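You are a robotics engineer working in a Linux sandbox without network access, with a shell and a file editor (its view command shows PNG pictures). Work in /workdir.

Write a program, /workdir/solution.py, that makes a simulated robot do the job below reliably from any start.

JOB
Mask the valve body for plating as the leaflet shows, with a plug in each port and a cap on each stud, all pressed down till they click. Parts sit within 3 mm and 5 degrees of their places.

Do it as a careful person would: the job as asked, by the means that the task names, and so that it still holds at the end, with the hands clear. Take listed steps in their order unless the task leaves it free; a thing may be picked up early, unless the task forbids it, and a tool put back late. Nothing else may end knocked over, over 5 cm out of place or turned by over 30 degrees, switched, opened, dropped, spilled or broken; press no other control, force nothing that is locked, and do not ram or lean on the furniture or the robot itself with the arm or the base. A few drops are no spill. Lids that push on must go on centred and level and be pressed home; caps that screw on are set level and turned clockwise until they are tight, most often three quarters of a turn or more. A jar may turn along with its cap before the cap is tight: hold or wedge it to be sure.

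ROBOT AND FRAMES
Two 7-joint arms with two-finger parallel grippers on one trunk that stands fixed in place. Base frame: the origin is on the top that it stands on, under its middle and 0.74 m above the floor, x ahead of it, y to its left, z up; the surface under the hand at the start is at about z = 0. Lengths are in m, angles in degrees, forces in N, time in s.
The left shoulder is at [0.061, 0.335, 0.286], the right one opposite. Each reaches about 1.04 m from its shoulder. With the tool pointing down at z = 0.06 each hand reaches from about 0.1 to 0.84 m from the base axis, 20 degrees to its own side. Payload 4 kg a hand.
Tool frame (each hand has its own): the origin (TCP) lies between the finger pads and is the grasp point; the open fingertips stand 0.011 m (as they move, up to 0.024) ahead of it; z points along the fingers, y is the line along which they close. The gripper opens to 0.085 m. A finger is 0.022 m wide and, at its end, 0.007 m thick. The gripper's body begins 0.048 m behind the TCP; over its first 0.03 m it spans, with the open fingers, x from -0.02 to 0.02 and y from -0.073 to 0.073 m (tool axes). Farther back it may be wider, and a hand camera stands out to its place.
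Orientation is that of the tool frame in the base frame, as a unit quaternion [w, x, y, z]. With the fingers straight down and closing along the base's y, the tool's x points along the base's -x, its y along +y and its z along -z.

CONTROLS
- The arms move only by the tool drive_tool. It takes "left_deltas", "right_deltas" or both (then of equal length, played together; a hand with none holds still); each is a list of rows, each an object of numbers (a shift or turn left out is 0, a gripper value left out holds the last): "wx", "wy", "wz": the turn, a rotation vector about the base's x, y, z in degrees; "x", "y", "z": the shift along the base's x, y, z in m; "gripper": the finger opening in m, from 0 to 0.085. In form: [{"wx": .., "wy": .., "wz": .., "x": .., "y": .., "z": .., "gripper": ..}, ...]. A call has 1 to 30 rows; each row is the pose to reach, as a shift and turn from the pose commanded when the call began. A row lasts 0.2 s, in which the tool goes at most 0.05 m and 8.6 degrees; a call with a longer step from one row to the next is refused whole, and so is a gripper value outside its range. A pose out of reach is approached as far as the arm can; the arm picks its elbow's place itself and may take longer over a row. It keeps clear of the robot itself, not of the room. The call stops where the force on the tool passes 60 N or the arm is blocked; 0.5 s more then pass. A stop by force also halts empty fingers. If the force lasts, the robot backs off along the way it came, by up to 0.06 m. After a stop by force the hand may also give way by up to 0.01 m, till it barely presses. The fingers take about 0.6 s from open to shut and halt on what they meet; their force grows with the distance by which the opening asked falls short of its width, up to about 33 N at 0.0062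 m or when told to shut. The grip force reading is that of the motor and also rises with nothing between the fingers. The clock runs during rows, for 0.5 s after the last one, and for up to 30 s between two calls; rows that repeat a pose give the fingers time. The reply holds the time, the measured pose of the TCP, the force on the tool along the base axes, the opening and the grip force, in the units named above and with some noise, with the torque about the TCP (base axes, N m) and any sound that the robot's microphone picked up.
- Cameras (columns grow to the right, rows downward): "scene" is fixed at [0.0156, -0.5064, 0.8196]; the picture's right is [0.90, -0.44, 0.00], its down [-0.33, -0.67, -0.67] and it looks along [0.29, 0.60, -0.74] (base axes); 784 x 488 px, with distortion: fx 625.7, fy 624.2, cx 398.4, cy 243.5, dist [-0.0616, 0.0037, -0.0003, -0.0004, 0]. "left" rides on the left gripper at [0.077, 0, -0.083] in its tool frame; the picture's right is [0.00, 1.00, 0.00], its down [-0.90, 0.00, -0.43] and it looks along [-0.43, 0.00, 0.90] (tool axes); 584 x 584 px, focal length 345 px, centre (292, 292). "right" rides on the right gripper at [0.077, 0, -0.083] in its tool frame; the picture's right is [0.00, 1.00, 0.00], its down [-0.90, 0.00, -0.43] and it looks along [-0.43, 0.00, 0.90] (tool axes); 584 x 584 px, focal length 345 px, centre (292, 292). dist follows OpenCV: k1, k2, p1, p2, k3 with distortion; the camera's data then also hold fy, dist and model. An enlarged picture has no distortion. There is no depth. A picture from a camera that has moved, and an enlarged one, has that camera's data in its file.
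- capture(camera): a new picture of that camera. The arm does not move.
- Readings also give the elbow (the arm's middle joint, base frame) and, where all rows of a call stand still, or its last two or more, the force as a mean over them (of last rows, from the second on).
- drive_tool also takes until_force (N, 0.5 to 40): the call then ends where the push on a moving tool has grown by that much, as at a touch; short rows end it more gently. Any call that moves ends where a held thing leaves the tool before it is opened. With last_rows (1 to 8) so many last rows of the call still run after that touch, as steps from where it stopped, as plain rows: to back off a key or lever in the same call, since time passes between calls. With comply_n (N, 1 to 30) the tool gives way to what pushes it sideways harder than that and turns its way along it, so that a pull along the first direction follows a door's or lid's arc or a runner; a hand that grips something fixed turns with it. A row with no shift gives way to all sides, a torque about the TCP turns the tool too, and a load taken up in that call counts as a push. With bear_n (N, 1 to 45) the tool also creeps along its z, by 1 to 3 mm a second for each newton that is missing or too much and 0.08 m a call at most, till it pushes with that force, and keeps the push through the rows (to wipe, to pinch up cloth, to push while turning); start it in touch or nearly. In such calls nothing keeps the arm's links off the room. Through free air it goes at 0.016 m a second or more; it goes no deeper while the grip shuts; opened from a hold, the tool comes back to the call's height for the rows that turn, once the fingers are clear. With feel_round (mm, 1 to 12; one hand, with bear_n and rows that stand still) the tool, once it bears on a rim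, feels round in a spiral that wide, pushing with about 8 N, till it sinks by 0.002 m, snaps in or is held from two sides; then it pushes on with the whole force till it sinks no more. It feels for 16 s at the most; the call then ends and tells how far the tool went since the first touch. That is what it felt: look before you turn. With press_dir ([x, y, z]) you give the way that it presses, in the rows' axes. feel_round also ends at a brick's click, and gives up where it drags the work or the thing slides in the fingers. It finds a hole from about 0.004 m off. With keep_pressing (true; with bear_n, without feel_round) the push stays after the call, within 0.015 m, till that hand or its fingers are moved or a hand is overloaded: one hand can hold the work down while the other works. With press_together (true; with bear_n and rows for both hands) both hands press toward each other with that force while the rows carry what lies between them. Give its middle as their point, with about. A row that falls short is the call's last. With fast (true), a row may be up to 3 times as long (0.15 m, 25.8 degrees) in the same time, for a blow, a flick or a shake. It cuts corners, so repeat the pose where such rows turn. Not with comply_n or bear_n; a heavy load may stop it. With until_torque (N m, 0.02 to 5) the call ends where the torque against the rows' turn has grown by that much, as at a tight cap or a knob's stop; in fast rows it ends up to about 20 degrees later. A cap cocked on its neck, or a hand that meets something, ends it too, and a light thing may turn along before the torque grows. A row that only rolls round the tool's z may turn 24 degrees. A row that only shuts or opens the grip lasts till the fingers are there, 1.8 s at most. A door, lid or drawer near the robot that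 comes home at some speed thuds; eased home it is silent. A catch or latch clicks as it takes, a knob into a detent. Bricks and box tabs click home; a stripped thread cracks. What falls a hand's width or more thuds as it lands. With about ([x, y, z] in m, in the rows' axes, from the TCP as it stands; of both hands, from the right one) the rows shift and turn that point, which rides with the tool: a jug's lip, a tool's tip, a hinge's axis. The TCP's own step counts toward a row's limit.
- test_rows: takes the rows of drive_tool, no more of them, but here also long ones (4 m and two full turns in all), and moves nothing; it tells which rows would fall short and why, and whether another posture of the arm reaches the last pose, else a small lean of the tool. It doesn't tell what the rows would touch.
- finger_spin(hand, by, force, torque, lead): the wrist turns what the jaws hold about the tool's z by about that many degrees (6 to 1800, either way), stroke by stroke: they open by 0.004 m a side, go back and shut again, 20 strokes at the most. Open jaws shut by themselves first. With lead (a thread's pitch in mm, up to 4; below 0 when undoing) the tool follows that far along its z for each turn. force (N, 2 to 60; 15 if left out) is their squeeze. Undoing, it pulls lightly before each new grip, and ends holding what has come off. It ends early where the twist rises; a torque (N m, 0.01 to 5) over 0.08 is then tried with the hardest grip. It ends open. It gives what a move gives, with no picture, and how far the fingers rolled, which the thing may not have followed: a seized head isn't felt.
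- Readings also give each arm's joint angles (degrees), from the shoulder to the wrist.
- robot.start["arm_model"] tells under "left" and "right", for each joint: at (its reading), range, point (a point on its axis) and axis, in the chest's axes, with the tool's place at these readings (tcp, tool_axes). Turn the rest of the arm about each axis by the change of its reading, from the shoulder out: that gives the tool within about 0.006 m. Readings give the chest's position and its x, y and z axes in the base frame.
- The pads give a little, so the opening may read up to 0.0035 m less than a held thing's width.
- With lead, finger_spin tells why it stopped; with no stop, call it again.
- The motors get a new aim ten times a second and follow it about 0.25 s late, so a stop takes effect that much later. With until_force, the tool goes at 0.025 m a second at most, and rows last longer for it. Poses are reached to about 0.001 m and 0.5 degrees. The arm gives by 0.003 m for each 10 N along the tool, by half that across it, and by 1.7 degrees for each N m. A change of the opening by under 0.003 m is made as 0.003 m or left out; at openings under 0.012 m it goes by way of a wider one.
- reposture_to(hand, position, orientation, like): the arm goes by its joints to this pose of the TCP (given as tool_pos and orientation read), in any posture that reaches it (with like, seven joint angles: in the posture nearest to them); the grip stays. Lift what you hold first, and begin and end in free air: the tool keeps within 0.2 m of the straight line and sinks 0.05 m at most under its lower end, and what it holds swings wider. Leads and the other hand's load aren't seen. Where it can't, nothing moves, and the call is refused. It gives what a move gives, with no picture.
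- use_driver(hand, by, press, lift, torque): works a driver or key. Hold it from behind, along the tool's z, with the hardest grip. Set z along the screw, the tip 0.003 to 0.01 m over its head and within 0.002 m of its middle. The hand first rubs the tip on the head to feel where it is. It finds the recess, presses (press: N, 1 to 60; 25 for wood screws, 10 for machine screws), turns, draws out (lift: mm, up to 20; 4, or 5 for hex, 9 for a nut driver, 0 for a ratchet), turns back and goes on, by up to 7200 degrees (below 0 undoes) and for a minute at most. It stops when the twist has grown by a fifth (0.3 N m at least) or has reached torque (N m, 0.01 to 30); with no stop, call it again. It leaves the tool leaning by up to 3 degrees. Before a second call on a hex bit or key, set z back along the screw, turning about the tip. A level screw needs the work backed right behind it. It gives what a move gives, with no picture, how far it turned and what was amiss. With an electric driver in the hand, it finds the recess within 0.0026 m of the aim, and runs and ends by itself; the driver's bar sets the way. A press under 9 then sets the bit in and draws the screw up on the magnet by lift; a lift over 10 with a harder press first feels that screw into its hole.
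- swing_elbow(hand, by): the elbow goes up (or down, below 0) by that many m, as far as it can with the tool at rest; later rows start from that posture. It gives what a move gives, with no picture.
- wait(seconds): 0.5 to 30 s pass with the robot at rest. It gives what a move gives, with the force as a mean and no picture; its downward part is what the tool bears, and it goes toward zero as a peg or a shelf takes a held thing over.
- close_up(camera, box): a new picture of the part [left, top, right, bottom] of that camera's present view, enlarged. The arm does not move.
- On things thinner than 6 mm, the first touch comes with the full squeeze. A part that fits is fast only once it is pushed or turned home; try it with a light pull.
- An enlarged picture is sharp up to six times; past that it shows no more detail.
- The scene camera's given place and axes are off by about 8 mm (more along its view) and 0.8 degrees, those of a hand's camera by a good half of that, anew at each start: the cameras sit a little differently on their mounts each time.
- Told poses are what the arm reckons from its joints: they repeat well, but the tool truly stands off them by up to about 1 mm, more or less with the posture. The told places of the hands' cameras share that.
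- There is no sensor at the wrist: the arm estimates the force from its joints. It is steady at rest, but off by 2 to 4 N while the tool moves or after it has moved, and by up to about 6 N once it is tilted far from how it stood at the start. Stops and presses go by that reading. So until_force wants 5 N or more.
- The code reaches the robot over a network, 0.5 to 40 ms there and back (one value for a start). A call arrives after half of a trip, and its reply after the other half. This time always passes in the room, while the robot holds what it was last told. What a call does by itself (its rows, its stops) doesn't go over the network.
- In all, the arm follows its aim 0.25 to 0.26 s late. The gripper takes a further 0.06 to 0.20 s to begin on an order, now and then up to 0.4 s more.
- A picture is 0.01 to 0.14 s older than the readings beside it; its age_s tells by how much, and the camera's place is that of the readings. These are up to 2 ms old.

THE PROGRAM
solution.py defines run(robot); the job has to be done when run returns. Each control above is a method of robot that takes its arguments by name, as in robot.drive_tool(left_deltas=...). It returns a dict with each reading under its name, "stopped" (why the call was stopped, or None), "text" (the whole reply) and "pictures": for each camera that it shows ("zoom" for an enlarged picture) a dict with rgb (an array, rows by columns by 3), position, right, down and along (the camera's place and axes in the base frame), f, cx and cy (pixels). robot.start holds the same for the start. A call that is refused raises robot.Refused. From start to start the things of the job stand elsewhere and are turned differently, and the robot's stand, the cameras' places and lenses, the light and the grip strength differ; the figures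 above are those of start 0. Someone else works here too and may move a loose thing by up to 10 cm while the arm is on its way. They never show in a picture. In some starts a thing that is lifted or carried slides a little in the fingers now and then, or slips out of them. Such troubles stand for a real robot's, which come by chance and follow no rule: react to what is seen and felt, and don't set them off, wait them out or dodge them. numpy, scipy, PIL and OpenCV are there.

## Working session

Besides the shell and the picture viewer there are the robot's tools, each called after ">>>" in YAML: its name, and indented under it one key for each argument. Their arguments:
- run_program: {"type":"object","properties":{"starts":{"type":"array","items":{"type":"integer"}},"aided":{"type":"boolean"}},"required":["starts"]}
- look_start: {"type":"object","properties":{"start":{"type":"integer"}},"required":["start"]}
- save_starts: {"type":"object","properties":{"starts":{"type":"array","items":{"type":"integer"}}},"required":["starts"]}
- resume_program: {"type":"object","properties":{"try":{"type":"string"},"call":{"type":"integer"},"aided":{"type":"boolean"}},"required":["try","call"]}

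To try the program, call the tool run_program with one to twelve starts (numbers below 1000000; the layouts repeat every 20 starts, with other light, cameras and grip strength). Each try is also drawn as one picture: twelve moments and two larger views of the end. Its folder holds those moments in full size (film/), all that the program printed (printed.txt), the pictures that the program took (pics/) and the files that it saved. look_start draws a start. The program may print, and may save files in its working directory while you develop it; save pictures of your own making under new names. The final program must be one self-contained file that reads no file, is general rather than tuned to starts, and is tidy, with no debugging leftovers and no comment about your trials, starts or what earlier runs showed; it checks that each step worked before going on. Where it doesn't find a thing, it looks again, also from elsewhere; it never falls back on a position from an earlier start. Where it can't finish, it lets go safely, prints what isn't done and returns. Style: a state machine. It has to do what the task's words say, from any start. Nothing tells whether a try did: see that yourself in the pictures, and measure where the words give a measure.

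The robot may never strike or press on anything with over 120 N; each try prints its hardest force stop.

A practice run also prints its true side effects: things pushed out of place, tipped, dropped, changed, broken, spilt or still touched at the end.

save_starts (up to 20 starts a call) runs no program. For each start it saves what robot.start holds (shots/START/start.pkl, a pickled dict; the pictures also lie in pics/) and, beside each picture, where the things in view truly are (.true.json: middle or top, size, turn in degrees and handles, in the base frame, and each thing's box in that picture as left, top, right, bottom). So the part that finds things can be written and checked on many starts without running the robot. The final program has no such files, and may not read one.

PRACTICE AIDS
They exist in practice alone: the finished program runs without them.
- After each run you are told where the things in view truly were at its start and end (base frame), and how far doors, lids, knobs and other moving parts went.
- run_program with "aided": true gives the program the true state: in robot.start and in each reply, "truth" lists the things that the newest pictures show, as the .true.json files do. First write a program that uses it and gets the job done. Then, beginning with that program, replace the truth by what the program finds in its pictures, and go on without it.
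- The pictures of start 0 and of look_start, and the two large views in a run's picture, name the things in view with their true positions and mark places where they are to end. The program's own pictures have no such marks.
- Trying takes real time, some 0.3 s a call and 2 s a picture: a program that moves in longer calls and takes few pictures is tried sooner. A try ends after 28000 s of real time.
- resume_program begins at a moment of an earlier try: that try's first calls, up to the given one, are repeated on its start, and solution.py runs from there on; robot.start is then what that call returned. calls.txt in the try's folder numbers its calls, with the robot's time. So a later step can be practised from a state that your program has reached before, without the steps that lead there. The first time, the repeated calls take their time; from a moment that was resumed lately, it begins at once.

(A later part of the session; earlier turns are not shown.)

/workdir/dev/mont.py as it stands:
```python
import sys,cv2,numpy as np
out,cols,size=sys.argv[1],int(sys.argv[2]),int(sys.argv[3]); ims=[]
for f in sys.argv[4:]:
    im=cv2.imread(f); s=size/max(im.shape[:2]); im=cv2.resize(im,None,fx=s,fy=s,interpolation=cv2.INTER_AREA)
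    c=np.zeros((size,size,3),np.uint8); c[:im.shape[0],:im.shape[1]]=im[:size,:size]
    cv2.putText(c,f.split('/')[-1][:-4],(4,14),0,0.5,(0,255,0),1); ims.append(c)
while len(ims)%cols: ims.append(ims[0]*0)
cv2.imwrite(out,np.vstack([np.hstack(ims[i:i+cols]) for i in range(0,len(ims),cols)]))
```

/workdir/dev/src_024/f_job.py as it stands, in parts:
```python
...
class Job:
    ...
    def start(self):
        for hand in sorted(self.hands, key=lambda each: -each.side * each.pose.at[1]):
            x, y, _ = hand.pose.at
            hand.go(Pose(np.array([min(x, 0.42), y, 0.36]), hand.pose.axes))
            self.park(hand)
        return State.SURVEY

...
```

>>> run_program:
  starts: [212,213,214,215,216,217,218,219,233,237,222,227]

```text
start 212: the program ran to its end; ended at 912 s after 492 calls; force stops 0; side effects: none; picture: runs/025_start212/film.png
truly, at the start (base frame, m): valve body middle [0.19, -0.083, 0.032], turned -2.0 degrees; large masking plug middle [0.358, -0.178, 0.01], turned 21.0 degrees; large masking plug middle [0.009, 0.101, 0.01], turned -39.0 degrees; small masking plug middle [0.301, -0.048, 0.008], turned 128.0 degrees; small masking plug middle [0.301, -0.003, 0.009], turned -115.0 degrees; masking cap middle [0.333, -0.107, 0.009], turned 80.0 degrees; masking cap middle [0.299, -0.156, 0.009], turned 12.0 degrees; masking cap middle [0.113, -0.208, 0.009], turned -121.0 degrees; masking leaflet middle [0.531, -0.08, 0.133], turned -98.0 degrees; red plug middle [0.32, -0.453, 0.007], turned 90.0 degrees; cap board middle [0.23, -0.22, 0.012], turned -90.0 degrees; orange plug middle [0.24, -0.483, 0.007], turned 90.0 degrees; plug holder middle [0.245, 0.1, 0.011], turned -90.0 degrees; thumb nut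 middle [0.317, 0.306, 0.026], turned -90.0 degrees; black plug middle [0.16, -0.433, 0.007], turned 90.0 degrees; rod cap middle [0.317, 0.362, 0.028], turned -90.0 degrees
truly, at the end (base frame, m): valve body middle [0.19, -0.083, 0.032], turned -2.0 degrees; large masking plug middle [0.209, -0.063, 0.049], turned 113.0 degrees; large masking plug middle [0.171, -0.104, 0.049], turned 3.0 degrees; small masking plug middle [0.137, -0.06, 0.049], turned 40.0 degrees; small masking plug middle [0.207, -0.105, 0.049], turned 35.0 degrees; masking cap middle [0.243, -0.106, 0.056], turned -10.0 degrees; masking cap middle [0.136, -0.102, 0.056], turned -62.0 degrees; masking cap middle [0.245, -0.064, 0.056], turned 6.0 degrees; cap board middle [0.23, -0.22, 0.012], turned -90.0 degrees; masking leaflet middle [0.531, -0.08, 0.133], turned -98.0 degrees; plug holder middle [0.245, 0.1, 0.011], turned -90.0 degrees; orange plug middle [0.24, -0.483, 0.007], turned 90.0 degrees; black plug middle [0.16, -0.433, 0.007], turned 90.0 degrees; red plug middle [0.32, -0.453, 0.007], turned 90.0 degrees
PICK: the left hand didn't get hold of the cap
HAND_OVER: the right hand was stopped: stopped (right hand): the held thing left the tool; the commanded pose is now the measured one
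The valve body is masked.

start 213: the program ran to its end; ended at 789 s after 435 calls; force stops 0; side effects: none; picture: runs/025_start213/film.png
truly, at the start (base frame, m): valve body middle [0.159, -0.003, 0.032], turned 151.0 degrees; large masking plug middle [0.286, 0.057, 0.01], turned -59.0 degrees; large masking plug middle [0.349, -0.036, 0.01], turned 126.0 degrees; small masking plug middle [0.136, 0.252, 0.009], turned -179.0 degrees; masking cap middle [0.132, -0.153, 0.009], turned 132.0 degrees; masking cap middle [0.303, -0.043, 0.009], turned -46.0 degrees; masking cap middle [0.352, -0.18, 0.009], turned 61.0 degrees; masking leaflet middle [0.51, -0.065, 0.133], turned -83.0 degrees; thumb nut middle [0.317, 0.356, 0.026], turned -90.0 degrees; rod cap middle [0.317, 0.412, 0.028], turned -90.0 degrees; thumb nut middle [0.255, 0.356, 0.026], turned -90.0 degrees; cap board middle [0.23, -0.17, 0.012], turned -90.0 degrees; contact rod middle [0.317, 0.524, 0.074], turned -90.0 degrees; bearing bush middle [0.317, 0.468, 0.017], turned -90.0 degrees; contact disc middle [0.255, 0.412, 0.022], turned -90.0 degrees; plug holder middle [0.245, 0.15, 0.011], turned -90.0 degrees
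truly, at the end (base frame, m): valve body middle [0.16, -0.003, 0.032], turned 151.0 degrees; large masking plug middle [0.134, -0.012, 0.049], turned 97.0 degrees; large masking plug middle [0.186, 0.007, 0.049], turned 116.0 degrees; small masking plug middle [0.197, -0.047, 0.049], turned 70.0 degrees; small masking plug middle [0.154, 0.024, 0.049], turned -148.0 degrees; masking cap middle [0.217, -0.011, 0.056], turned -99.0 degrees; masking cap middle [0.102, 0.005, 0.056], turned -101.0 degrees; masking cap middle [0.123, 0.042, 0.056], turned -134.0 degrees; plug holder middle [0.245, 0.15, 0.011], turned -90.0 degrees; cap board middle [0.23, -0.17, 0.012], turned -90.0 degrees; orange plug middle [0.24, -0.433, 0.007], turned 90.0 degrees; thumb nut middle [0.193, 0.356, 0.026], turned -90.0 degrees; black plug middle [0.16, -0.383, 0.007], turned 90.0 degrees; thumb nut middle [0.255, 0.356, 0.026], turned -90.0 degrees; red plug middle [0.32, -0.403, 0.007], turned 90.0 degrees; masking leaflet middle [0.51, -0.065, 0.133], turned -83.0 degrees
The valve body is masked.

start 214: the program ran to its end; ended at 928 s after 516 calls; force stops 0; side effects: none; picture: runs/025_start214/film.png
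truly, at the start (base frame, m): valve body middle [0.326, -0.023, 0.032], turned -20.0 degrees; large masking plug middle [0.335, 0.144, 0.01], turned -145.0 degrees; small masking plug middle [0.418, -0.173, 0.009], turned -40.0 degrees; small masking plug middle [0.273, 0.18, 0.008], turned -86.0 degrees; masking cap middle [0.17, -0.188, 0.009], turned -20.0 degrees; masking cap middle [0.367, -0.27, 0.009], turned -4.0 degrees; masking cap middle [0.191, -0.074, 0.009], turned 150.0 degrees; thumb nut middle [0.367, 0.306, 0.026], turned -90.0 degrees; rod cap middle [0.367, 0.362, 0.028], turned -90.0 degrees; masking leaflet middle [0.579, -0.107, 0.133], turned -95.0 degrees; bearing bush middle [0.367, 0.418, 0.017], turned -90.0 degrees; contact disc middle [0.305, 0.362, 0.022], turned -90.0 degrees; contact rod middle [0.367, 0.474, 0.074], turned -90.0 degrees; plug holder middle [0.295, 0.1, 0.011], turned -90.0 degrees; parts board middle [0.305, 0.39, 0.013], turned -90.0 degrees; contact disc middle [0.305, 0.418, 0.022], turned -90.0 degrees
truly, at the end (base frame, m): valve body middle [0.326, -0.023, 0.032], turned -20.0 degrees; large masking plug middle [0.302, -0.036, 0.049], turned 164.0 degrees; large masking plug middle [0.35, -0.009, 0.049], turned -80.0 degrees; small masking plug middle [0.283, 0.016, 0.049], turned -78.0 degrees; small masking plug middle [0.336, -0.049, 0.049], turned 36.0 degrees; masking cap middle [0.384, -0.022, 0.056], turned -99.0 degrees; masking cap middle [0.37, -0.061, 0.056], turned 46.0 degrees; masking cap middle [0.268, -0.024, 0.056], turned 86.0 degrees; masking leaflet middle [0.579, -0.107, 0.133], turned -95.0 degrees; plug holder middle [0.295, 0.1, 0.011], turned -90.0 degrees; cap board middle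 [0.28, -0.22, 0.012], turned -90.0 degrees; orange plug middle [0.29, -0.483, 0.007], turned 90.0 degrees; black plug middle [0.21, -0.433, 0.007], turned 90.0 degrees; red plug middle [0.37, -0.453, 0.007], turned 90.0 degrees; thumb nut middle [0.367, 0.306, 0.026], turned -90.0 degrees
HAND_OVER: the right hand was stopped: stopped (right hand): the held thing left the tool; the commanded pose is now the measured one
The valve body is masked.

start 215: the program ran to its end; ended at 722 s after 411 calls; force stops 0; side effects: none; picture: runs/025_start215/film.png
truly, at the start (base frame, m): valve body middle [0.204, -0.072, 0.032], turned 110.0 degrees; large masking plug middle [0.345, -0.09, 0.01], turned -146.0 degrees; large masking plug middle [0.407, -0.185, 0.01], turned -105.0 degrees; small masking plug middle [0.327, -0.145, 0.008], turned 149.0 degrees; small masking plug middle [0.296, 0.187, 0.008], turned -65.0 degrees; masking cap middle [0.15, -0.219, 0.009], turned 115.0 degrees; masking cap middle [0.348, 0.01, 0.009], turned 30.0 degrees; masking cap middle [0.387, 0.045, 0.009], turned -163.0 degrees; thumb nut middle [0.367, 0.306, 0.026], turned -90.0 degrees; masking leaflet middle [0.577, -0.038, 0.133], turned -81.0 degrees; plug holder middle [0.295, 0.1, 0.011], turned -90.0 degrees; thumb nut middle [0.305, 0.306, 0.026], turned -90.0 degrees; rod cap middle [0.367, 0.362, 0.028], turned -90.0 degrees; cap board middle [0.28, -0.22, 0.012], turned -90.0 degrees; thumb nut middle [0.243, 0.306, 0.026], turned -90.0 degrees; contact disc middle [0.305, 0.362, 0.022], turned -90.0 degrees
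truly, at the end (base frame, m): valve body middle [0.204, -0.072, 0.032], turned 110.0 degrees; large masking plug middle [0.178, -0.062, 0.049], turned -98.0 degrees; large masking plug middle [0.23, -0.081, 0.049], turned 99.0 degrees; small masking plug middle [0.203, -0.13, 0.049], turned 7.0 degrees; small masking plug middle [0.218, -0.048, 0.049], turned -8.0 degrees; masking cap middle [0.243, -0.115, 0.056], turned -126.0 degrees; masking cap middle [0.166, -0.028, 0.057], turned -135.0 degrees; masking cap middle [0.205, -0.014, 0.056], turned 0.0 degrees; plug holder middle [0.295, 0.1, 0.011], turned -90.0 degrees; barrel gear wheel middle [0.29, 0.64, 0.065], turned -90.0 degrees; cap board middle [0.28, -0.22, 0.012], turned -90.0 degrees; spacer middle [0.243, 0.474, 0.026], turned -90.0 degrees; contact rod middle [0.367, 0.474, 0.074], turned -90.0 degrees; punched panel middle [0.332, 0.81, 0.053], turned -90.0 degrees; contact disc middle [0.305, 0.474, 0.022], turned -90.0 degrees; spacer middle [0.243, 0.418, 0.026], turned -90.0 degrees
The valve body is masked.

start 216: the program ran to its end; ended at 883 s after 492 calls; force stops 0; side effects: none; picture: runs/025_start216/film.png
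truly, at the start (base frame, m): valve body middle [0.273, 0.01, 0.032], turned -88.0 degrees; large masking plug middle [0.146, -0.116, 0.01], turned 170.0 degrees; large masking plug middle [0.209, 0.313, 0.01], turned -153.0 degrees; small masking plug middle [0.356, 0.026, 0.009], turned -55.0 degrees; small masking plug middle [0.13, 0.171, 0.008], turned -115.0 degrees; masking cap middle [0.251, -0.166, 0.009], turned 38.0 degrees; masking cap middle [0.377, -0.087, 0.009], turned 156.0 degrees; masking cap middle [0.147, 0.092, 0.009], turned -39.0 degrees; masking leaflet middle [0.549, 0.009, 0.133], turned -81.0 degrees; thumb nut middle [0.367, 0.406, 0.026], turned -90.0 degrees; rod cap middle [0.367, 0.462, 0.028], turned -90.0 degrees; thumb nut middle [0.305, 0.406, 0.026], turned -90.0 degrees; contact rod middle [0.367, 0.574, 0.074], turned -90.0 degrees; bearing bush middle [0.367, 0.518, 0.017], turned -90.0 degrees; contact disc middle [0.305, 0.462, 0.022], turned -90.0 degrees; parts board middle [0.305, 0.49, 0.013], turned -90.0 degrees
truly, at the end (base frame, m): valve body middle [0.274, 0.01, 0.032], turned -88.0 degrees; large masking plug middle [0.295, -0.008, 0.049], turned 57.0 degrees; large masking plug middle [0.252, 0.027, 0.049], turned -101.0 degrees; small masking plug middle [0.293, 0.064, 0.049], turned -7.0 degrees; small masking plug middle [0.253, -0.009, 0.049], turned -25.0 degrees; masking cap middle [0.254, -0.045, 0.056], turned -163.0 degrees; masking cap middle [0.251, 0.063, 0.056], turned -98.0 degrees; masking cap middle [0.296, -0.044, 0.056], turned -162.0 degrees; cap board middle [0.28, -0.12, 0.012], turned -90.0 degrees; spacer middle [0.243, 0.574, 0.026], turned -90.0 degrees; contact rod middle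 [0.367, 0.574, 0.074], turned -90.0 degrees; spacer middle [0.243, 0.518, 0.026], turned -90.0 degrees; contact disc middle [0.305, 0.574, 0.022], turned -90.0 degrees; barrel gear wheel middle [0.29, 0.74, 0.065], turned -90.0 degrees; masking leaflet middle [0.549, 0.009, 0.133], turned -81.0 degrees; contact disc middle [0.305, 0.518, 0.022], turned -90.0 degrees
HAND_OVER: the right hand was stopped: stopped (right hand): the held thing left the tool; the commanded pose is now the measured one
The valve body is masked.

start 217: the program ran to its end; ended at 924 s after 520 calls; force stops 0; side effects: none; picture: runs/025_start217/film.png
truly, at the start (base frame, m): valve body middle [0.229, -0.295, 0.032], turned -180.0 degrees; large masking plug middle [0.227, 0.273, 0.01], turned -124.0 degrees; large masking plug middle [0.125, 0.004, 0.01], turned -122.0 degrees; small masking plug middle [0.18, 0.078, 0.008], turned -40.0 degrees; small masking plug middle [0.209, 0.014, 0.008], turned -4.0 degrees; masking cap middle [0.276, 0.039, 0.009], turned -31.0 degrees; masking cap middle [0.342, -0.212, 0.009], turned 165.0 degrees; masking cap middle [0.2, -0.024, 0.009], turned 24.0 degrees; masking leaflet middle [0.518, 0.056, 0.133], turned -100.0 degrees; red plug middle [0.32, -0.403, 0.007], turned 90.0 degrees; orange plug middle [0.24, -0.433, 0.007], turned 90.0 degrees; cap board middle [0.23, -0.17, 0.012], turned -90.0 degrees; plug holder middle [0.245, 0.15, 0.011], turned -90.0 degrees
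truly, at the end (base frame, m): valve body middle [0.229, -0.295, 0.032], turned -180.0 degrees; large masking plug middle [0.247, -0.274, 0.049], turned 169.0 degrees; large masking plug middle [0.211, -0.316, 0.049], turned -64.0 degrees; small masking plug middle [0.211, -0.274, 0.049], turned -116.0 degrees; small masking plug middle [0.283, -0.316, 0.049], turned 77.0 degrees; masking cap middle [0.175, -0.316, 0.056], turned -35.0 degrees; masking cap middle [0.175, -0.274, 0.056], turned 106.0 degrees; masking cap middle [0.283, -0.274, 0.056], turned -56.0 degrees; cap board middle [0.23, -0.17, 0.012], turned -90.0 degrees; black plug middle [0.16, -0.383, 0.007], turned 90.0 degrees; orange plug middle [0.24, -0.433, 0.007], turned 90.0 degrees; red plug middle [0.32, -0.403, 0.007], turned 90.0 degrees
HAND_OVER: the right hand was stopped: stopped (right hand): the held thing left the tool; the commanded pose is now the measured one
PICK: the left hand didn't get hold of the cap
The valve body is masked.

start 218: the program ran to its end; ended at 1006 s after 551 calls; force stops 0; side effects: none; picture: runs/025_start218/film.png
truly, at the start (base frame, m): valve body middle [0.321, 0.077, 0.032], turned -177.0 degrees; large masking plug middle [0.207, 0.161, 0.01], turned -155.0 degrees; large masking plug middle [0.336, -0.083, 0.01], turned 24.0 degrees; small masking plug middle [0.166, 0.017, 0.009], turned 61.0 degrees; small masking plug middle [0.099, 0.015, 0.008], turned 145.0 degrees; masking cap middle [0.319, -0.007, 0.009], turned 54.0 degrees; masking cap middle [0.202, -0.076, 0.009], turned 111.0 degrees; masking cap middle [0.134, -0.086, 0.023], turned 126.0 degrees; masking leaflet middle [0.566, 0.068, 0.133],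 turned -92.0 degrees; plug holder middle [0.295, 0.2, 0.011], turned -90.0 degrees; thumb nut middle [0.367, 0.406, 0.026], turned -90.0 degrees; thumb nut middle [0.305, 0.406, 0.026], turned -90.0 degrees; rod cap middle [0.367, 0.462, 0.028], turned -90.0 degrees; red plug middle [0.37, -0.353, 0.007], turned 90.0 degrees; contact disc middle [0.305, 0.462, 0.022], turned -90.0 degrees; thumb nut middle [0.243, 0.406, 0.026], turned -90.0 degrees
truly, at the end (base frame, m): valve body middle [0.321, 0.077, 0.032], turned -177.0 degrees; large masking plug middle [0.338, 0.099, 0.049], turned 103.0 degrees; large masking plug middle [0.304, 0.055, 0.049], turned -53.0 degrees; small masking plug middle [0.376, 0.059, 0.049], turned -131.0 degrees; small masking plug middle [0.302, 0.097, 0.049], turned 134.0 degrees; masking cap middle [0.268, 0.053, 0.056], turned 32.0 degrees; masking cap middle [0.374, 0.101, 0.056], turned 110.0 degrees; masking cap middle [0.266, 0.095, 0.056], turned 78.0 degrees; plug holder middle [0.295, 0.2, 0.011], turned -90.0 degrees; spacer middle [0.243, 0.574, 0.026], turned -90.0 degrees; contact rod middle [0.367, 0.574, 0.074], turned -90.0 degrees; spacer middle [0.243, 0.518, 0.026], turned -90.0 degrees; contact disc middle [0.305, 0.574, 0.022], turned -90.0 degrees; masking leaflet middle [0.566, 0.068, 0.133], turned -92.0 degrees; barrel gear wheel middle [0.29, 0.74, 0.065], turned -90.0 degrees; cap board middle [0.146, -0.106, 0.012], turned -99.0 degrees
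PUT_DOWN: the right hand was stopped: stopped (right hand): the held thing left the tool; the commanded pose is now the measured one
HAND_OVER: the left hand was stopped: stopped (left hand): the held thing left the tool; the commanded pose is now the measured one
The valve body is masked.

start 219: the program ran to its end; ended at 863 s after 501 calls; force stops 0; side effects: none; picture: runs/025_start219/film.png
truly, at the start (base frame, m): valve body middle [0.335, -0.151, 0.032], turned -96.0 degrees; large masking plug middle [0.09, 0.05, 0.01], turned -69.0 degrees; large masking plug middle [0.156, -0.214, 0.01], turned 100.0 degrees; small masking plug middle [0.324, 0.136, 0.008], turned 36.0 degrees; small masking plug middle [0.388, 0.018, 0.008], turned 91.0 degrees; masking cap middle [0.168, -0.078, 0.009], turned 27.0 degrees; masking cap middle [0.228, -0.289, 0.023], turned 141.0 degrees; masking cap middle [0.194, -0.021, 0.009], turned -112.0 degrees; masking leaflet middle [0.551, -0.106, 0.133], turned -85.0 degrees; red plug middle [0.37, -0.503, 0.007], turned 90.0 degrees; orange plug middle [0.29, -0.533, 0.007], turned 90.0 degrees; black plug middle [0.21, -0.483, 0.007], turned 90.0 degrees; plug holder middle [0.295, 0.05, 0.011], turned -90.0 degrees; cap board middle [0.292, -0.306, 0.012], turned -115.0 degrees; thumb nut middle [0.367, 0.256, 0.026], turned -90.0 degrees
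truly, at the end (base frame, m): valve body middle [0.335, -0.151, 0.032], turned -96.0 degrees; large masking plug middle [0.316, -0.13, 0.049], turned -96.0 degrees; large masking plug middle [0.354, -0.171, 0.049], turned -160.0 degrees; small masking plug middle [0.313, -0.166, 0.049], turned 147.0 degrees; small masking plug middle [0.362, -0.099, 0.049], turned 140.0 degrees; masking cap middle [0.32, -0.095, 0.056], turned -171.0 degrees; masking cap middle [0.309, -0.202, 0.056], turned 122.0 degrees; masking cap middle [0.35, -0.206, 0.056], turned -172.0 degrees; cap board middle [0.292, -0.306, 0.012], turned -115.0 degrees; masking leaflet middle [0.551, -0.106, 0.133], turned -85.0 degrees; barrel gear wheel middle [0.29, 0.59, 0.065], turned -90.0 degrees; plug holder middle [0.295, 0.05, 0.011], turned -90.0 degrees; contact rod middle [0.367, 0.424, 0.074], turned -90.0 degrees; black plug middle [0.21, -0.483, 0.007], turned 90.0 degrees; red plug middle [0.37, -0.503, 0.007], turned 90.0 degrees; contact disc middle [0.305, 0.368, 0.022], turned -90.0 degrees
HAND_OVER: the cap is held by its closed end
The valve body is masked.

start 233: the program ran to its end; ended at 744 s after 429 calls; force stops 0; side effects: none; picture: runs/025_start233/film.png
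truly, at the start (base frame, m): valve body middle [0.159, -0.003, 0.032], turned 151.0 degrees; large masking plug middle [0.286, 0.057, 0.01], turned -59.0 degrees; large masking plug middle [0.349, -0.036, 0.01], turned 126.0 degrees; small masking plug middle [0.136, 0.252, 0.009], turned -179.0 degrees; small masking plug middle [0.245, 0.246, 0.009], turned -92.0 degrees; masking cap middle [0.132, -0.153, 0.009], turned 132.0 degrees; masking cap middle [0.303, -0.043, 0.009], turned -46.0 degrees; masking cap middle [0.352, -0.18, 0.009], turned 61.0 degrees; masking leaflet middle [0.51, -0.065, 0.133], turned -83.0 degrees; thumb nut middle [0.317, 0.356, 0.026], turned -90.0 degrees; plug holder middle [0.245, 0.15, 0.011], turned -90.0 degrees; cap board middle [0.23, -0.17, 0.012], turned -90.0 degrees; thumb nut middle [0.255, 0.356, 0.026], turned -90.0 degrees; rod cap middle [0.317, 0.412, 0.028], turned -90.0 degrees; contact disc middle [0.255, 0.412, 0.022], turned -90.0 degrees; bearing bush middle [0.317, 0.468, 0.017], turned -90.0 degrees
truly, at the end (base frame, m): valve body middle [0.159, -0.003, 0.032], turned 151.0 degrees; large masking plug middle [0.133, -0.013, 0.049], turned 100.0 degrees; large masking plug middle [0.185, 0.007, 0.049], turned 117.0 degrees; small masking plug middle [0.197, -0.047, 0.049], turned 77.0 degrees; small masking plug middle [0.154, 0.024, 0.049], turned -145.0 degrees; masking cap middle [0.102, 0.005, 0.056], turned 95.0 degrees; masking cap middle [0.217, -0.011, 0.056], turned -101.0 degrees; masking cap middle [0.122, 0.041, 0.056], turned -117.0 degrees; plug holder middle [0.245, 0.15, 0.011], turned -90.0 degrees; cap board middle [0.23, -0.17, 0.012], turned -90.0 degrees; orange plug middle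 [0.24, -0.433, 0.007], turned 90.0 degrees; thumb nut middle [0.193, 0.356, 0.026], turned -90.0 degrees; black plug middle [0.16, -0.383, 0.007], turned 90.0 degrees; red plug middle [0.32, -0.403, 0.007], turned 90.0 degrees; thumb nut middle [0.255, 0.356, 0.026], turned -90.0 degrees; masking leaflet middle [0.51, -0.065, 0.133], turned -83.0 degrees
The valve body is masked.

start 237: the program ran to its end; ended at 844 s after 474 calls; force stops 0; side effects: none; picture: runs/025_start237/film.png
truly, at the start (base frame, m): valve body middle [0.229, -0.295, 0.032], turned -180.0 degrees; large masking plug middle [0.125, 0.004, 0.01], turned -122.0 degrees; small masking plug middle [0.18, 0.078, 0.008], turned -40.0 degrees; small masking plug middle [0.209, 0.014, 0.008], turned -4.0 degrees; masking cap middle [0.276, 0.039, 0.009], turned -31.0 degrees; masking cap middle [0.342, -0.212, 0.009], turned 165.0 degrees; masking cap middle [0.2, -0.024, 0.009], turned 24.0 degrees; masking leaflet middle [0.518, 0.056, 0.133], turned -100.0 degrees; red plug middle [0.32, -0.403, 0.007], turned 90.0 degrees; orange plug middle [0.24, -0.433, 0.007], turned 90.0 degrees
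truly, at the end (base frame, m): valve body middle [0.229, -0.295, 0.032], turned -180.0 degrees; large masking plug middle [0.247, -0.274, 0.049], turned 145.0 degrees; large masking plug middle [0.211, -0.316, 0.049], turned -62.0 degrees; small masking plug middle [0.211, -0.274, 0.049], turned -117.0 degrees; small masking plug middle [0.283, -0.316, 0.049], turned -102.0 degrees; masking cap middle [0.175, -0.274, 0.056], turned -163.0 degrees; masking cap middle [0.283, -0.274, 0.056], turned 122.0 degrees; masking cap middle [0.175, -0.316, 0.056], turned -39.0 degrees; black plug middle [0.16, -0.383, 0.007], turned 90.0 degrees; cap board middle [0.23, -0.17, 0.012], turned -90.0 degrees; orange plug middle [0.24, -0.433, 0.007], turned 90.0 degrees; red plug middle [0.32, -0.403, 0.007], turned 90.0 degrees
PUT_DOWN: the left hand was stopped: stopped (left hand): the held thing left the tool; the commanded pose is now the measured one
The valve body is masked.

start 222: the program ran to its end; ended at 735 s after 409 calls; force stops 0; side effects: none; picture: runs/025_start222/film.png
truly, at the start (base frame, m): valve body middle [0.237, -0.123, 0.032], turned -52.0 degrees; large masking plug middle [0.053, -0.142, 0.01], turned -145.0 degrees; large masking plug middle [0.068, 0.135, 0.01], turned -170.0 degrees; small masking plug middle [0.244, 0.114, 0.009], turned -61.0 degrees; small masking plug middle [0.313, 0.154, 0.009], turned -122.0 degrees; masking cap middle [0.347, -0.277, 0.009], turned 22.0 degrees; masking cap middle [0.126, -0.124, 0.009], turned -75.0 degrees; masking cap middle [0.264, -0.327, 0.009], turned -107.0 degrees; masking leaflet middle [0.514, -0.09, 0.133], turned -99.0 degrees; thumb nut middle [0.317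, 0.256, 0.026], turned -90.0 degrees; rod cap middle [0.317, 0.312, 0.028], turned -90.0 degrees; thumb nut middle [0.255, 0.256, 0.026], turned -90.0 degrees; plug holder middle [0.245, 0.05, 0.011], turned -90.0 degrees; contact disc middle [0.255, 0.312, 0.022], turned -90.0 degrees; contact rod middle [0.317, 0.424, 0.074], turned -90.0 degrees; bearing bush middle [0.317, 0.368, 0.017], turned -90.0 degrees
truly, at the end (base frame, m): valve body middle [0.237, -0.123, 0.032], turned -52.0 degrees; large masking plug middle [0.265, -0.125, 0.049], turned 85.0 degrees; large masking plug middle [0.209, -0.122, 0.049], turned 104.0 degrees; small masking plug middle [0.221, -0.067, 0.049], turned 20.0 degrees; small masking plug middle [0.231, -0.15, 0.049], turned 168.0 degrees; masking cap middle [0.286, -0.153, 0.056], turned -115.0 degrees; masking cap middle [0.187, -0.093, 0.056], turned 62.0 degrees; masking cap middle [0.253, -0.179, 0.056], turned -154.0 degrees; cap board middle [0.23, -0.27, 0.012], turned -90.0 degrees; punched panel middle [0.214, 0.76, 0.053], turned -90.0 degrees; punched panel middle [0.248, 0.76, 0.053], turned -90.0 degrees; barrel gear wheel middle [0.24, 0.59, 0.065], turned -90.0 degrees; masking leaflet middle [0.514, -0.09, 0.133], turned -99.0 degrees; plug holder middle [0.245, 0.05, 0.011], turned -90.0 degrees; panel holder middle [0.265, 0.76, 0.016], turned -90.0 degrees; contact rod middle [0.317, 0.424, 0.074], turned -90.0 degrees
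The valve body is masked.

start 227: the program ran to its end; ended at 752 s after 413 calls; force stops 0; side effects: none; picture: runs/025_start227/film.png
truly, at the start (base frame, m): valve body middle [0.294, -0.057, 0.032], turned 178.0 degrees; large masking plug middle [0.337, 0.142, 0.01], turned 97.0 degrees; large masking plug middle [0.427, -0.31, 0.01], turned -76.0 degrees; small masking plug middle [0.149, 0.029, 0.008], turned -112.0 degrees; small masking plug middle [0.132, -0.147, 0.009], turned 112.0 degrees; masking cap middle [0.198, -0.146, 0.009], turned 166.0 degrees; masking cap middle [0.21, -0.35, 0.009], turned -123.0 degrees; masking cap middle [0.34, -0.174, 0.009], turned 157.0 degrees; masking leaflet middle [0.539, -0.047, 0.133], turned -91.0 degrees; red plug middle [0.37, -0.503, 0.007], turned 90.0 degrees; orange plug middle [0.29, -0.533, 0.007], turned 90.0 degrees; plug holder middle [0.295, 0.05, 0.011], turned -90.0 degrees; cap board middle [0.28, -0.27, 0.012], turned -90.0 degrees; thumb nut middle [0.367, 0.256, 0.026], turned -90.0 degrees
truly, at the end (base frame, m): valve body middle [0.294, -0.057, 0.032], turned 178.0 degrees; large masking plug middle [0.276, -0.077, 0.049], turned 136.0 degrees; large masking plug middle [0.313, -0.037, 0.049], turned 154.0 degrees; small masking plug middle [0.348, -0.08, 0.049], turned 79.0 degrees; small masking plug middle [0.277, -0.035, 0.049], turned 61.0 degrees; masking cap middle [0.24, -0.076, 0.056], turned 102.0 degrees; masking cap middle [0.241, -0.034, 0.056], turned 61.0 degrees; masking cap middle [0.349, -0.038, 0.056], turned 116.0 degrees; plug holder middle [0.295, 0.05, 0.011], turned -90.0 degrees; masking leaflet middle [0.539, -0.047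, 0.133], turned -91.0 degrees; cap board middle [0.28, -0.27, 0.012], turned -90.0 degrees; thumb nut middle [0.243, 0.256, 0.026], turned -90.0 degrees; thumb nut middle [0.305, 0.256, 0.026], turned -90.0 degrees; contact rod middle [0.367, 0.424, 0.074], turned -90.0 degrees; thumb nut middle [0.367, 0.256, 0.026], turned -90.0 degrees; spacer middle [0.243, 0.312, 0.026], turned -90.0 degrees
The valve body is masked.
```

```bash
cd /workdir; head -c 1200 runs/025_start215/calls.txt; echo; tail -n 22 runs/025_start215/calls.txt | cut -c1-260; for d in runs/024_* runs/025_*; do echo -n "$d $(grep -c -i -E 'snap|click' $d/calls.txt) ; "; done
```

```text
1 0.9 s drive_tool
2 4.1 s reposture_to
3 7.1 s reposture_to
4 10.4 s reposture_to
5 11.5 s drive_tool
6 14.8 s reposture_to
7 17.7 s reposture_to
8 21.0 s reposture_to
9 23.9 s reposture_to
10 27.1 s reposture_to
11 30.9 s reposture_to
12 31.8 s drive_tool
13 31.8 s capture
14 34.4 s reposture_to
15 35.3 s drive_tool
16 35.3 s capture
17 39.8 s reposture_to
18 44.4 s reposture_to
19 47.0 s reposture_to
20 49.8 s reposture_to
21 52.7 s reposture_to
22 55.9 s reposture_to
23 59.7 s reposture_to
24 60.6 s drive_tool
25 60.6 s capture
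26 63.2 s reposture_to
27 64.1 s drive_tool
28 64.1 s capture
29 68.1 s reposture_to
30 68.1 s close_up
31 71.6 s reposture_to
32 71.6 s close_up
33 77.5 s reposture_to
34 77.5 s close_up
35 83.5 s reposture_to
36 83.5 s close_up
37 89.8 s reposture_to
38 92.8 s reposture_to
39 95.5 s reposture_to
40 97.9 s reposture_to
41 100.8 s reposture_to
42 104.8 s reposture_to
43 104.8 s close_up
44 108.0 s reposture_to
45 108.0 s close_up
46 113.8 s reposture_to
47 113.9 s close_up
48 119.7 s reposture_to
49 119.8 s close_up
50 123.6 s reposture_to
51 126.8 s reposture_to
52 129.8 s reposture_to
53 132.8 s reposture_to
54 135.1 s reposture_to
55 138.5 s reposture
390 692.6 s drive_tool
391 692.6 s close_up
392 692.6 s close_up
393 692.7 s test_rows
394 694.0 s drive_tool
395 696.7 s reposture_to
396 698.9 s reposture_to
397 706.3 s reposture_to
398 707.6 s drive_tool
399 707.6 s close_up
400 707.8 s close_up
401 708.9 s drive_tool
402 713.8 s drive_tool
403 715.9 s drive_tool
404 717.4 s drive_tool
405 717.4 s test_rows
406 718.9 s drive_tool
407 718.9 s close_up
408 720.0 s drive_tool
409 720.0 s test_rows
410 721.3 s drive_tool
411 722.2 s drive_tool
runs/024_start200 0 ; runs/024_start201 0 ; runs/024_start202 0 ; runs/024_start203 0 ; runs/024_start204 0 ; runs/024_start205 0 ; runs/024_start206 0 ; runs/024_start207 0 ; runs/024_start208 0 ; runs/024_start209 0 ; runs/024_start210 0 ; runs/024_start211 0 ; runs/025_start212 0 ; runs/025_start213 0 ; runs/025_start214 0 ; runs/025_start215 0 ; runs/025_start216 0 ; runs/025_start217 0 ; runs/025_start218 0 ; runs/025_start219 0 ; runs/025_start222 0 ; runs/025_start227 0 ; runs/025_start233 0 ; runs/025_start237 0 ; 
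```

View /workdir/runs/025_start215/film.png

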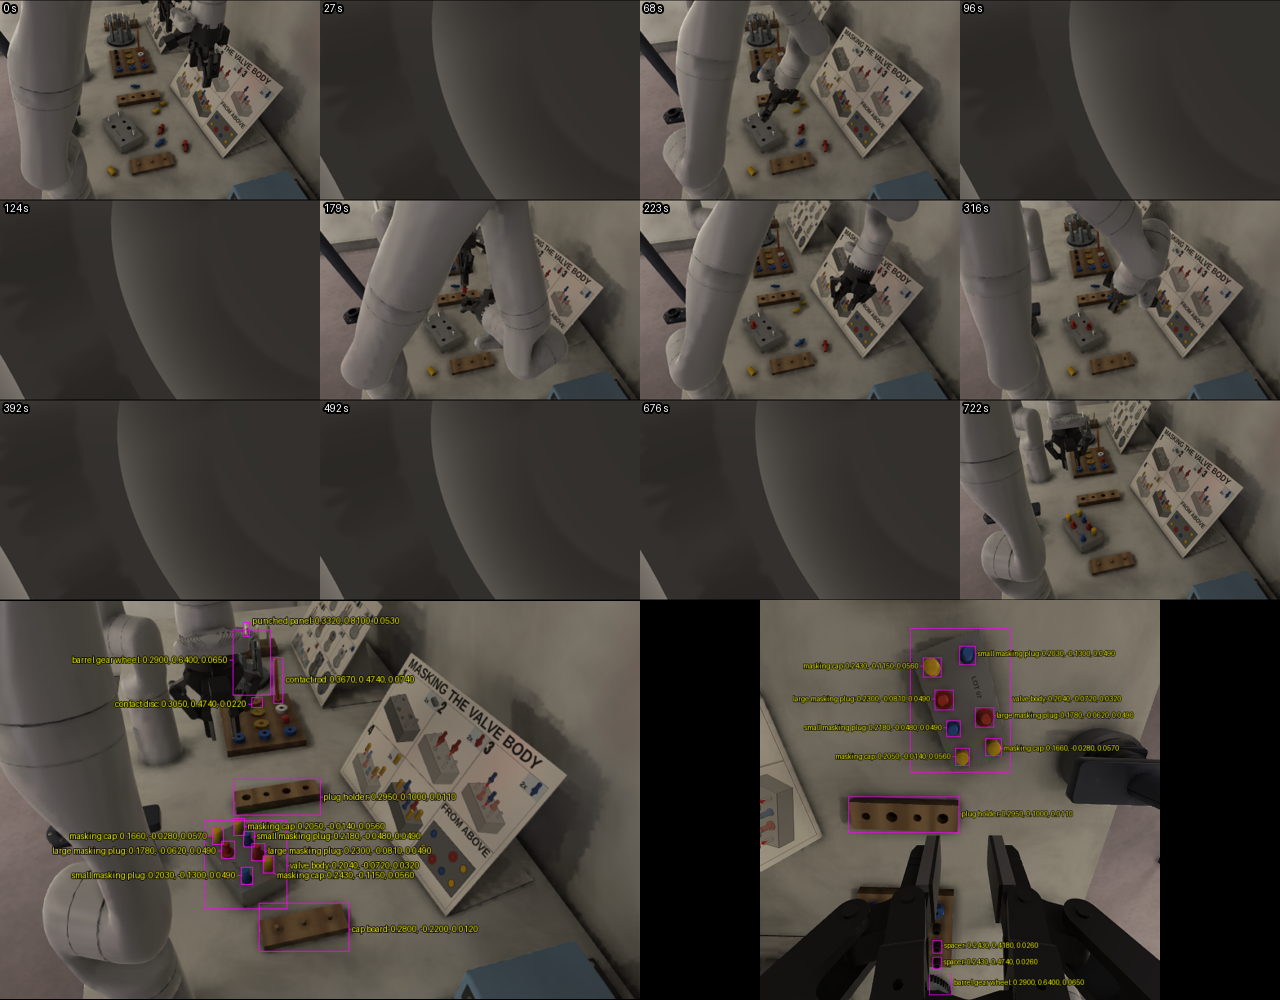

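```bash
cd /workdir && sed -n 300,375p runs/025_start215/calls.txt | awk '{printf "%s:%s:%s  ", $1,$2,$4} NR%6==0{print ""}'; echo; ls runs/025_start215/pics | grep png | tail -n 28 | tr '\n' ' '; cat dev/harness.py; cat dev/pics.py
```

```text
300:554.5:drive_tool  301:556.6:drive_tool  302:558.1:drive_tool  303:558.1:test_rows  304:559.6:drive_tool  305:559.6:close_up  
306:565.0:reposture_to  307:565.0:capture  308:565.5:close_up  309:567.2:reposture_to  310:567.2:close_up  311:569.5:reposture_to  
312:569.5:test_rows  313:570.8:drive_tool  314:570.8:close_up  315:573.6:drive_tool  316:575.7:drive_tool  317:577.0:drive_tool  
318:579.1:drive_tool  319:580.7:drive_tool  320:583.8:reposture_to  321:586.0:reposture_to  322:587.1:drive_tool  323:588.7:reposture_to  
324:591.1:reposture_to  325:592.8:reposture_to  326:594.1:drive_tool  327:594.1:close_up  328:594.1:close_up  329:595.7:drive_tool  
330:597.6:drive_tool  331:599.0:drive_tool  332:600.1:drive_tool  333:601.2:drive_tool  334:601.2:close_up  335:601.2:close_up  
336:601.3:test_rows  337:602.6:drive_tool  338:605.3:reposture_to  339:607.5:reposture_to  340:610.1:reposture_to  341:611.4:drive_tool  
342:611.4:close_up  343:611.5:close_up  344:612.7:drive_tool  345:615.0:drive_tool  346:624.0:drive_tool  347:626.1:drive_tool  
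348:628.1:drive_tool  349:628.1:test_rows  350:629.6:drive_tool  351:629.6:close_up  352:630.7:reposture_to  353:632.0:drive_tool  
354:635.9:drive_tool  355:638.0:drive_tool  356:638.0:test_rows  357:639.5:drive_tool  358:639.5:close_up  359:641.8:reposture_to  
360:641.8:capture  361:642.4:close_up  362:644.2:reposture_to  363:644.2:close_up  364:649.4:reposture_to  365:653.5:reposture_to  
366:653.5:test_rows  367:655.0:drive_tool  368:655.0:close_up  369:657.9:drive_tool  370:660.0:drive_tool  371:660.9:drive_tool  
372:662.0:drive_tool  373:663.9:drive_tool  374:665.4:drive_tool  375:668.8:reposture_to  
331_zoom.png 332_zoom.png 341_zoom.png 342_zoom.png 349_zoom.png 351_right.png 352_zoom.png 354_zoom.png 358_zoom.png 372_zoom.png 373_zoom.png 379_zoom.png 380_zoom.png 388_zoom.png 389_zoom.png 397_zoom.png 405_zoom.png 407_left.png 408_zoom.png 410_zoom.png 415_zoom.png 431_zoom.png 432_zoom.png 439_zoom.png 440_zoom.png 447_zoom.png 448_zoom.png 456_zoom.png 

# ================= development harness =================
import pickle, time
np.set_printoptions(precision=2, suppress=True, linewidth=200)
_log = None; _depth = 0
def P(*a): print(*a, file=_log, flush=True)
class Spy:
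    def __init__(s, robot): s.r, s.start, s.Refused, s.calls, s.n = robot, robot.start, robot.Refused, [], 0
    def __getattr__(s, name):
        f = getattr(s.r, name)
        def call(**k):
            s.n += 1
            if s.n > 1700 or time.time() - T0 > 4800: raise RuntimeError('harness cap')
            try: reply = f(**k)
            except s.Refused as e:
                s.calls.append((name, k, str(e))); P('   #%d REFUSED' % s.n, name, e); raise
            slim = {a: b for a, b in reply.items() if a != 'pictures'}
            slim['pictures'] = {c: {a: b for a, b in p.items() if a != 'rgb'} for c, p in (reply.get('pictures') or {}).items()}
            s.calls.append((name, k, slim))
            text = reply['text']
            odd = [l[:110] for l in text.split('\n') if l and not l.startswith(('left_', 'right_', 't:', 'chest', 'left joints', 'right joints', 'stopped in'))]
            if name in ('drive_tool', 'reposture_to'):
                h = k.get('hand') or [a for a in k if a.endswith('_deltas')][0].split('_')[0]
                opts = {a: b for a, b in k.items() if a in ('until_force', 'bear_n', 'feel_round')}
                P('   #%d %s %s t%.0f' % (s.n, name[:5], h[0], reply['t']), np.array(reply[h + '_tool_pos']) * 1e3, 'F', reply[h + '_force'], 'w%.1f' % (reply[h + '_gripper_width'] * 1e3), opts or '', (reply['stopped'] or '')[:75], odd or '', 'q', np.int32(reply[h + '_joint angles']) if name[0] == 'r' else '')
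            elif name == 'test_rows' and 'every row is in reach' not in text: P('   #%d TEST' % s.n, text[:500])
            elif name != 'test_rows': P('   #%d %s %s' % (s.n, name, k['camera']))
            return reply
        return call
def _wrap(owner, name, show):
    f = owner[name] if isinstance(owner, dict) else getattr(owner, name)
    def g(*a, **k):
        global _depth
        t = time.process_time(); quiet = name == 'faces_right_way'; _depth += quiet; r = f(*a, **k); _depth -= quiet
        if not _depth: P('  ', name, show(r, *a), '(%.1fs)' % (time.process_time() - t))
        return r
    if isinstance(owner, dict): owner[name] = g
    else: setattr(owner, name, g)
def _pose(p): return 'None' if p is None else '%s yaw %.1f' % (p.at * 1e3, bearing(p.axes[:, 0]))
def _part(p): return '%s m%.2f mid %s axis %s low %.1f' % (p.kind.name, p.match, p.middle * 1e3, p.axis, p.lowest * 1e3)
def _grasp(g, part, *a):
    if g is None: return 'None'
    h = part.moved(g.tool.inverse()); return '%s cost %.1f w%.0f open%.0f lean %.0f mid %s axis %s' % (g.hand.name, g.cost, g.width * 1e3, g.opening * 1e3, angle_between(g.tool.axes[:, 2], -UP), h.middle * 1e3, h.axis)
def instrument():
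    G = globals()
    _wrap(G, 'search_valve', lambda r, *a: _pose(r))
    _wrap(G, 'fit_valve', lambda r, *a: '%s %s' % (_pose(r[0]), r[1]))
    _wrap(G, 'calibrate_camera', lambda r, c, s: '%s err %.2f off %s' % (_pose(r[0]), r[1] * 1e3, c.offset.at * 1e3))
    _wrap(G, 'fit_part', lambda r, g, *a: '%s d %s' % (_part(r), (r.middle - g.middle) * 1e3))
    _wrap(G, 'find_part', lambda r, *a: _part(r))
    _wrap(G, 'best_grasp', _grasp)
    _wrap(G, 'find_leaflet', lambda r, *a: r and '%s half %s' % (r.pose.outward(r.half * [-1, 0, -1]), r.half))
    _wrap(G, 'find_rectifier', lambda r, *a: r and r[0].pose.outward(r[0].half * [-1, 1, 1]))
    _wrap(G, 'stands_in_site', lambda r, *a: r)
    _wrap(G, 'covered', lambda r, v, p, s: (s, r and round(float(r), 2)))
    _wrap(G, 'faces_right_way', lambda r, *a: r)
    _wrap(Job, 'measure_held', lambda r, j, *a: 'HELD front %s axis %s m%.2f' % (j.held.pose.at * 1e3, j.held.axis, j.held.match))
    def state(name):
        f = getattr(Job, name)
        def g(job):
            P('==', name.upper(), 'site', len(job.room.filled), job.hand.name, 'call', job.hands[0].robot.n, 'real %.0f' % (time.time() - T0))
            try: r = f(job)
            except Exception as e: P('!! SETBACK', name, type(e).__name__, e); (type(e) is Setback or P(__import__('traceback').format_exc())); raise
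            if name == 'survey': P('   spots', [(s.kind.name, np.round(s.place[:2], 3).tolist()) for s in job.spots])
            if name == 'align' and job.seat is not None: P('   seat', _pose(job.seat))
            return r
        setattr(Job, name, g)
    for s in State:
        if s is not State.END: state(s.name.lower())
T0 = time.time()
def run(robot):
    global _log
    _log = open('log.txt', 'w'); instrument(); spy = Spy(robot)
    job = Job(spy)
    try: job.run()
    except Exception:
        import traceback; P(traceback.format_exc()); print(traceback.format_exc()[-600:])
    finally:
        pickle.dump(({a: b for a, b in robot.start.items() if a != 'pictures'}, spy.calls), open('calls.pkl', 'wb'))
        pickle.dump({h.name: (h.camera.white, h.camera.offset.at, h.camera.offset.axes) for h in job.hands}, open('cams.pkl', 'wb'))
        if job.room.valve is not None: P('VALVE', _pose(job.room.valve), 'filled', job.room.filled)
        P('real %.0f cpu %.0f' % (time.time() - T0, time.process_time()))
"""map harness call number -> picture file"""
import re,glob,sys
def picmap(run):
    ns=[int(m.group(1)) for m in (re.match(r'   #(\d+) (capture|close_up) ',l) for l in open(run+'/log.txt')) if m]
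    fs=sorted(glob.glob(run+'/pics/*.png'),key=lambda f:int(f.split('/')[-1].split('_')[0]))
    fs=[f for f in fs if not f.split('/')[-1].startswith('000_')]
    return dict(zip(ns,fs))
if __name__=='__main__':
    m=picmap(sys.argv[1]); print(' '.join(m[int(a)] for a in sys.argv[2:]))
```

```bash
cd /workdir && P=runs/025_start215/pics; python3 dev/mont.py /tmp/m215.png 3 520 $P/379_zoom.png $P/380_zoom.png $P/388_zoom.png $P/389_zoom.png $P/397_zoom.png $P/405_zoom.png
cat > /tmp/tamps.py <<'E'
import glob,sys
for d in sorted(glob.glob('runs/02[0145]_*')):
    L=[l.split() for l in open(d+'/calls.txt')]
    names=''.join({'drive_tool':'d','reposture_to':'r','close_up':'z','capture':'c','test_rows':'t'}[l[3]] for l in L)
    t=[float(l[1]) for l in L]
    import re
    tamps=[m.start()+1 for m in re.finditer('tdzr+dddtdz',names)]
    feels=[(m.start()+5,round(t[m.start()+5]-t[m.start()+4],1)) for m in re.finditer('dzzdddddtdz',names)]
    print(d[5:],'tamps',tamps,'feel',feels)
E
python3 /tmp/tamps.py; grep -l "== TAMP" runs/*/log.txt
```

```text
020_start100 tamps [] feel [(279, 9.1)]
020_start101 tamps [] feel [(300, 8.1)]
020_start102 tamps [] feel [(295, 6.0), (348, 8.9), (424, 5.4)]
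020_start103 tamps [] feel [(307, 8.7), (355, 9.2)]
020_start104 tamps [] feel [(305, 3.3), (350, 3.7)]
020_start105 tamps [] feel [(387, 4.4)]
020_start106 tamps [] feel [(363, 10.4), (419, 11.8)]
020_start107 tamps [] feel [(401, 8.1), (474, 5.5)]
020_start108 tamps [] feel [(310, 8.5)]
020_start109 tamps [] feel [(317, 8.4), (393, 7.3)]
020_start110 tamps [] feel [(282, 7.2), (328, 3.6)]
020_start111 tamps [] feel [(276, 3.4), (334, 2.8), (414, 3.6)]
021_start112 tamps [] feel []
021_start113 tamps [] feel [(320, 3.5), (374, 3.5), (422, 10.0)]
021_start114 tamps [] feel [(392, 3.7)]
021_start115 tamps [] feel [(342, 5.5)]
021_start116 tamps [] feel [(331, 6.1), (450, 3.5)]
021_start117 tamps [] feel [(366, 5.3), (534, 7.3), (588, 3.3)]
021_start118 tamps [] feel [(351, 3.7), (424, 4.3)]
021_start119 tamps [] feel [(413, 3.4), (507, 8.2)]
021_start129 tamps [] feel [(326, 8.5), (400, 7.7)]
021_start133 tamps [] feel [(464, 11.4)]
021_start137 tamps [] feel [(368, 9.8)]
021_start138 tamps [] feel [(450, 6.7)]
024_start200 tamps [] feel [(336, 4.5)]
024_start201 tamps [] feel [(303, 3.7), (376, 10.4)]
024_start202 tamps [] feel [(365, 10.2), (437, 5.2)]
024_start203 tamps [] feel [(302, 6.3), (356, 3.6), (405, 7.4)]
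024_start204 tamps [] feel [(305, 11.5), (354, 9.2)]
024_start205 tamps [] feel [(349, 9.4)]
024_start206 tamps [] feel [(322, 6.1), (378, 7.5), (430, 9.2)]
024_start207 tamps [] feel [(338, 3.9), (395, 2.8)]
024_start208 tamps [] feel [(314, 4.7)]
024_start209 tamps [] feel [(295, 8.5), (369, 5.3)]
024_start210 tamps [] feel [(301, 5.7), (354, 7.6)]
024_start211 tamps [] feel [(274, 6.3), (331, 6.9), (408, 8.1)]
025_start212 tamps [] feel [(309, 4.6)]
025_start213 tamps [] feel [(329, 6.1), (375, 5.4), (425, 8.6)]
025_start214 tamps [] feel [(406, 8.3), (460, 4.4)]
025_start215 tamps [349] feel [(345, 9.0)]
025_start216 tamps [] feel [(355, 6.1)]
025_start217 tamps [] feel [(402, 3.0), (509, 8.8)]
025_start218 tamps [] feel [(437, 6.1), (485, 8.3)]
025_start219 tamps [] feel []
025_start222 tamps [] feel [(295, 7.0), (347, 5.8)]
025_start227 tamps [] feel [(296, 3.0)]
025_start233 tamps [] feel [(318, 6.3), (372, 3.7)]
025_start237 tamps [] feel [(361, 6.6)]
runs/010_start0/log.txt
runs/013_start11/log.txt
runs/014_start10/log.txt
runs/014_start16/log.txt
```

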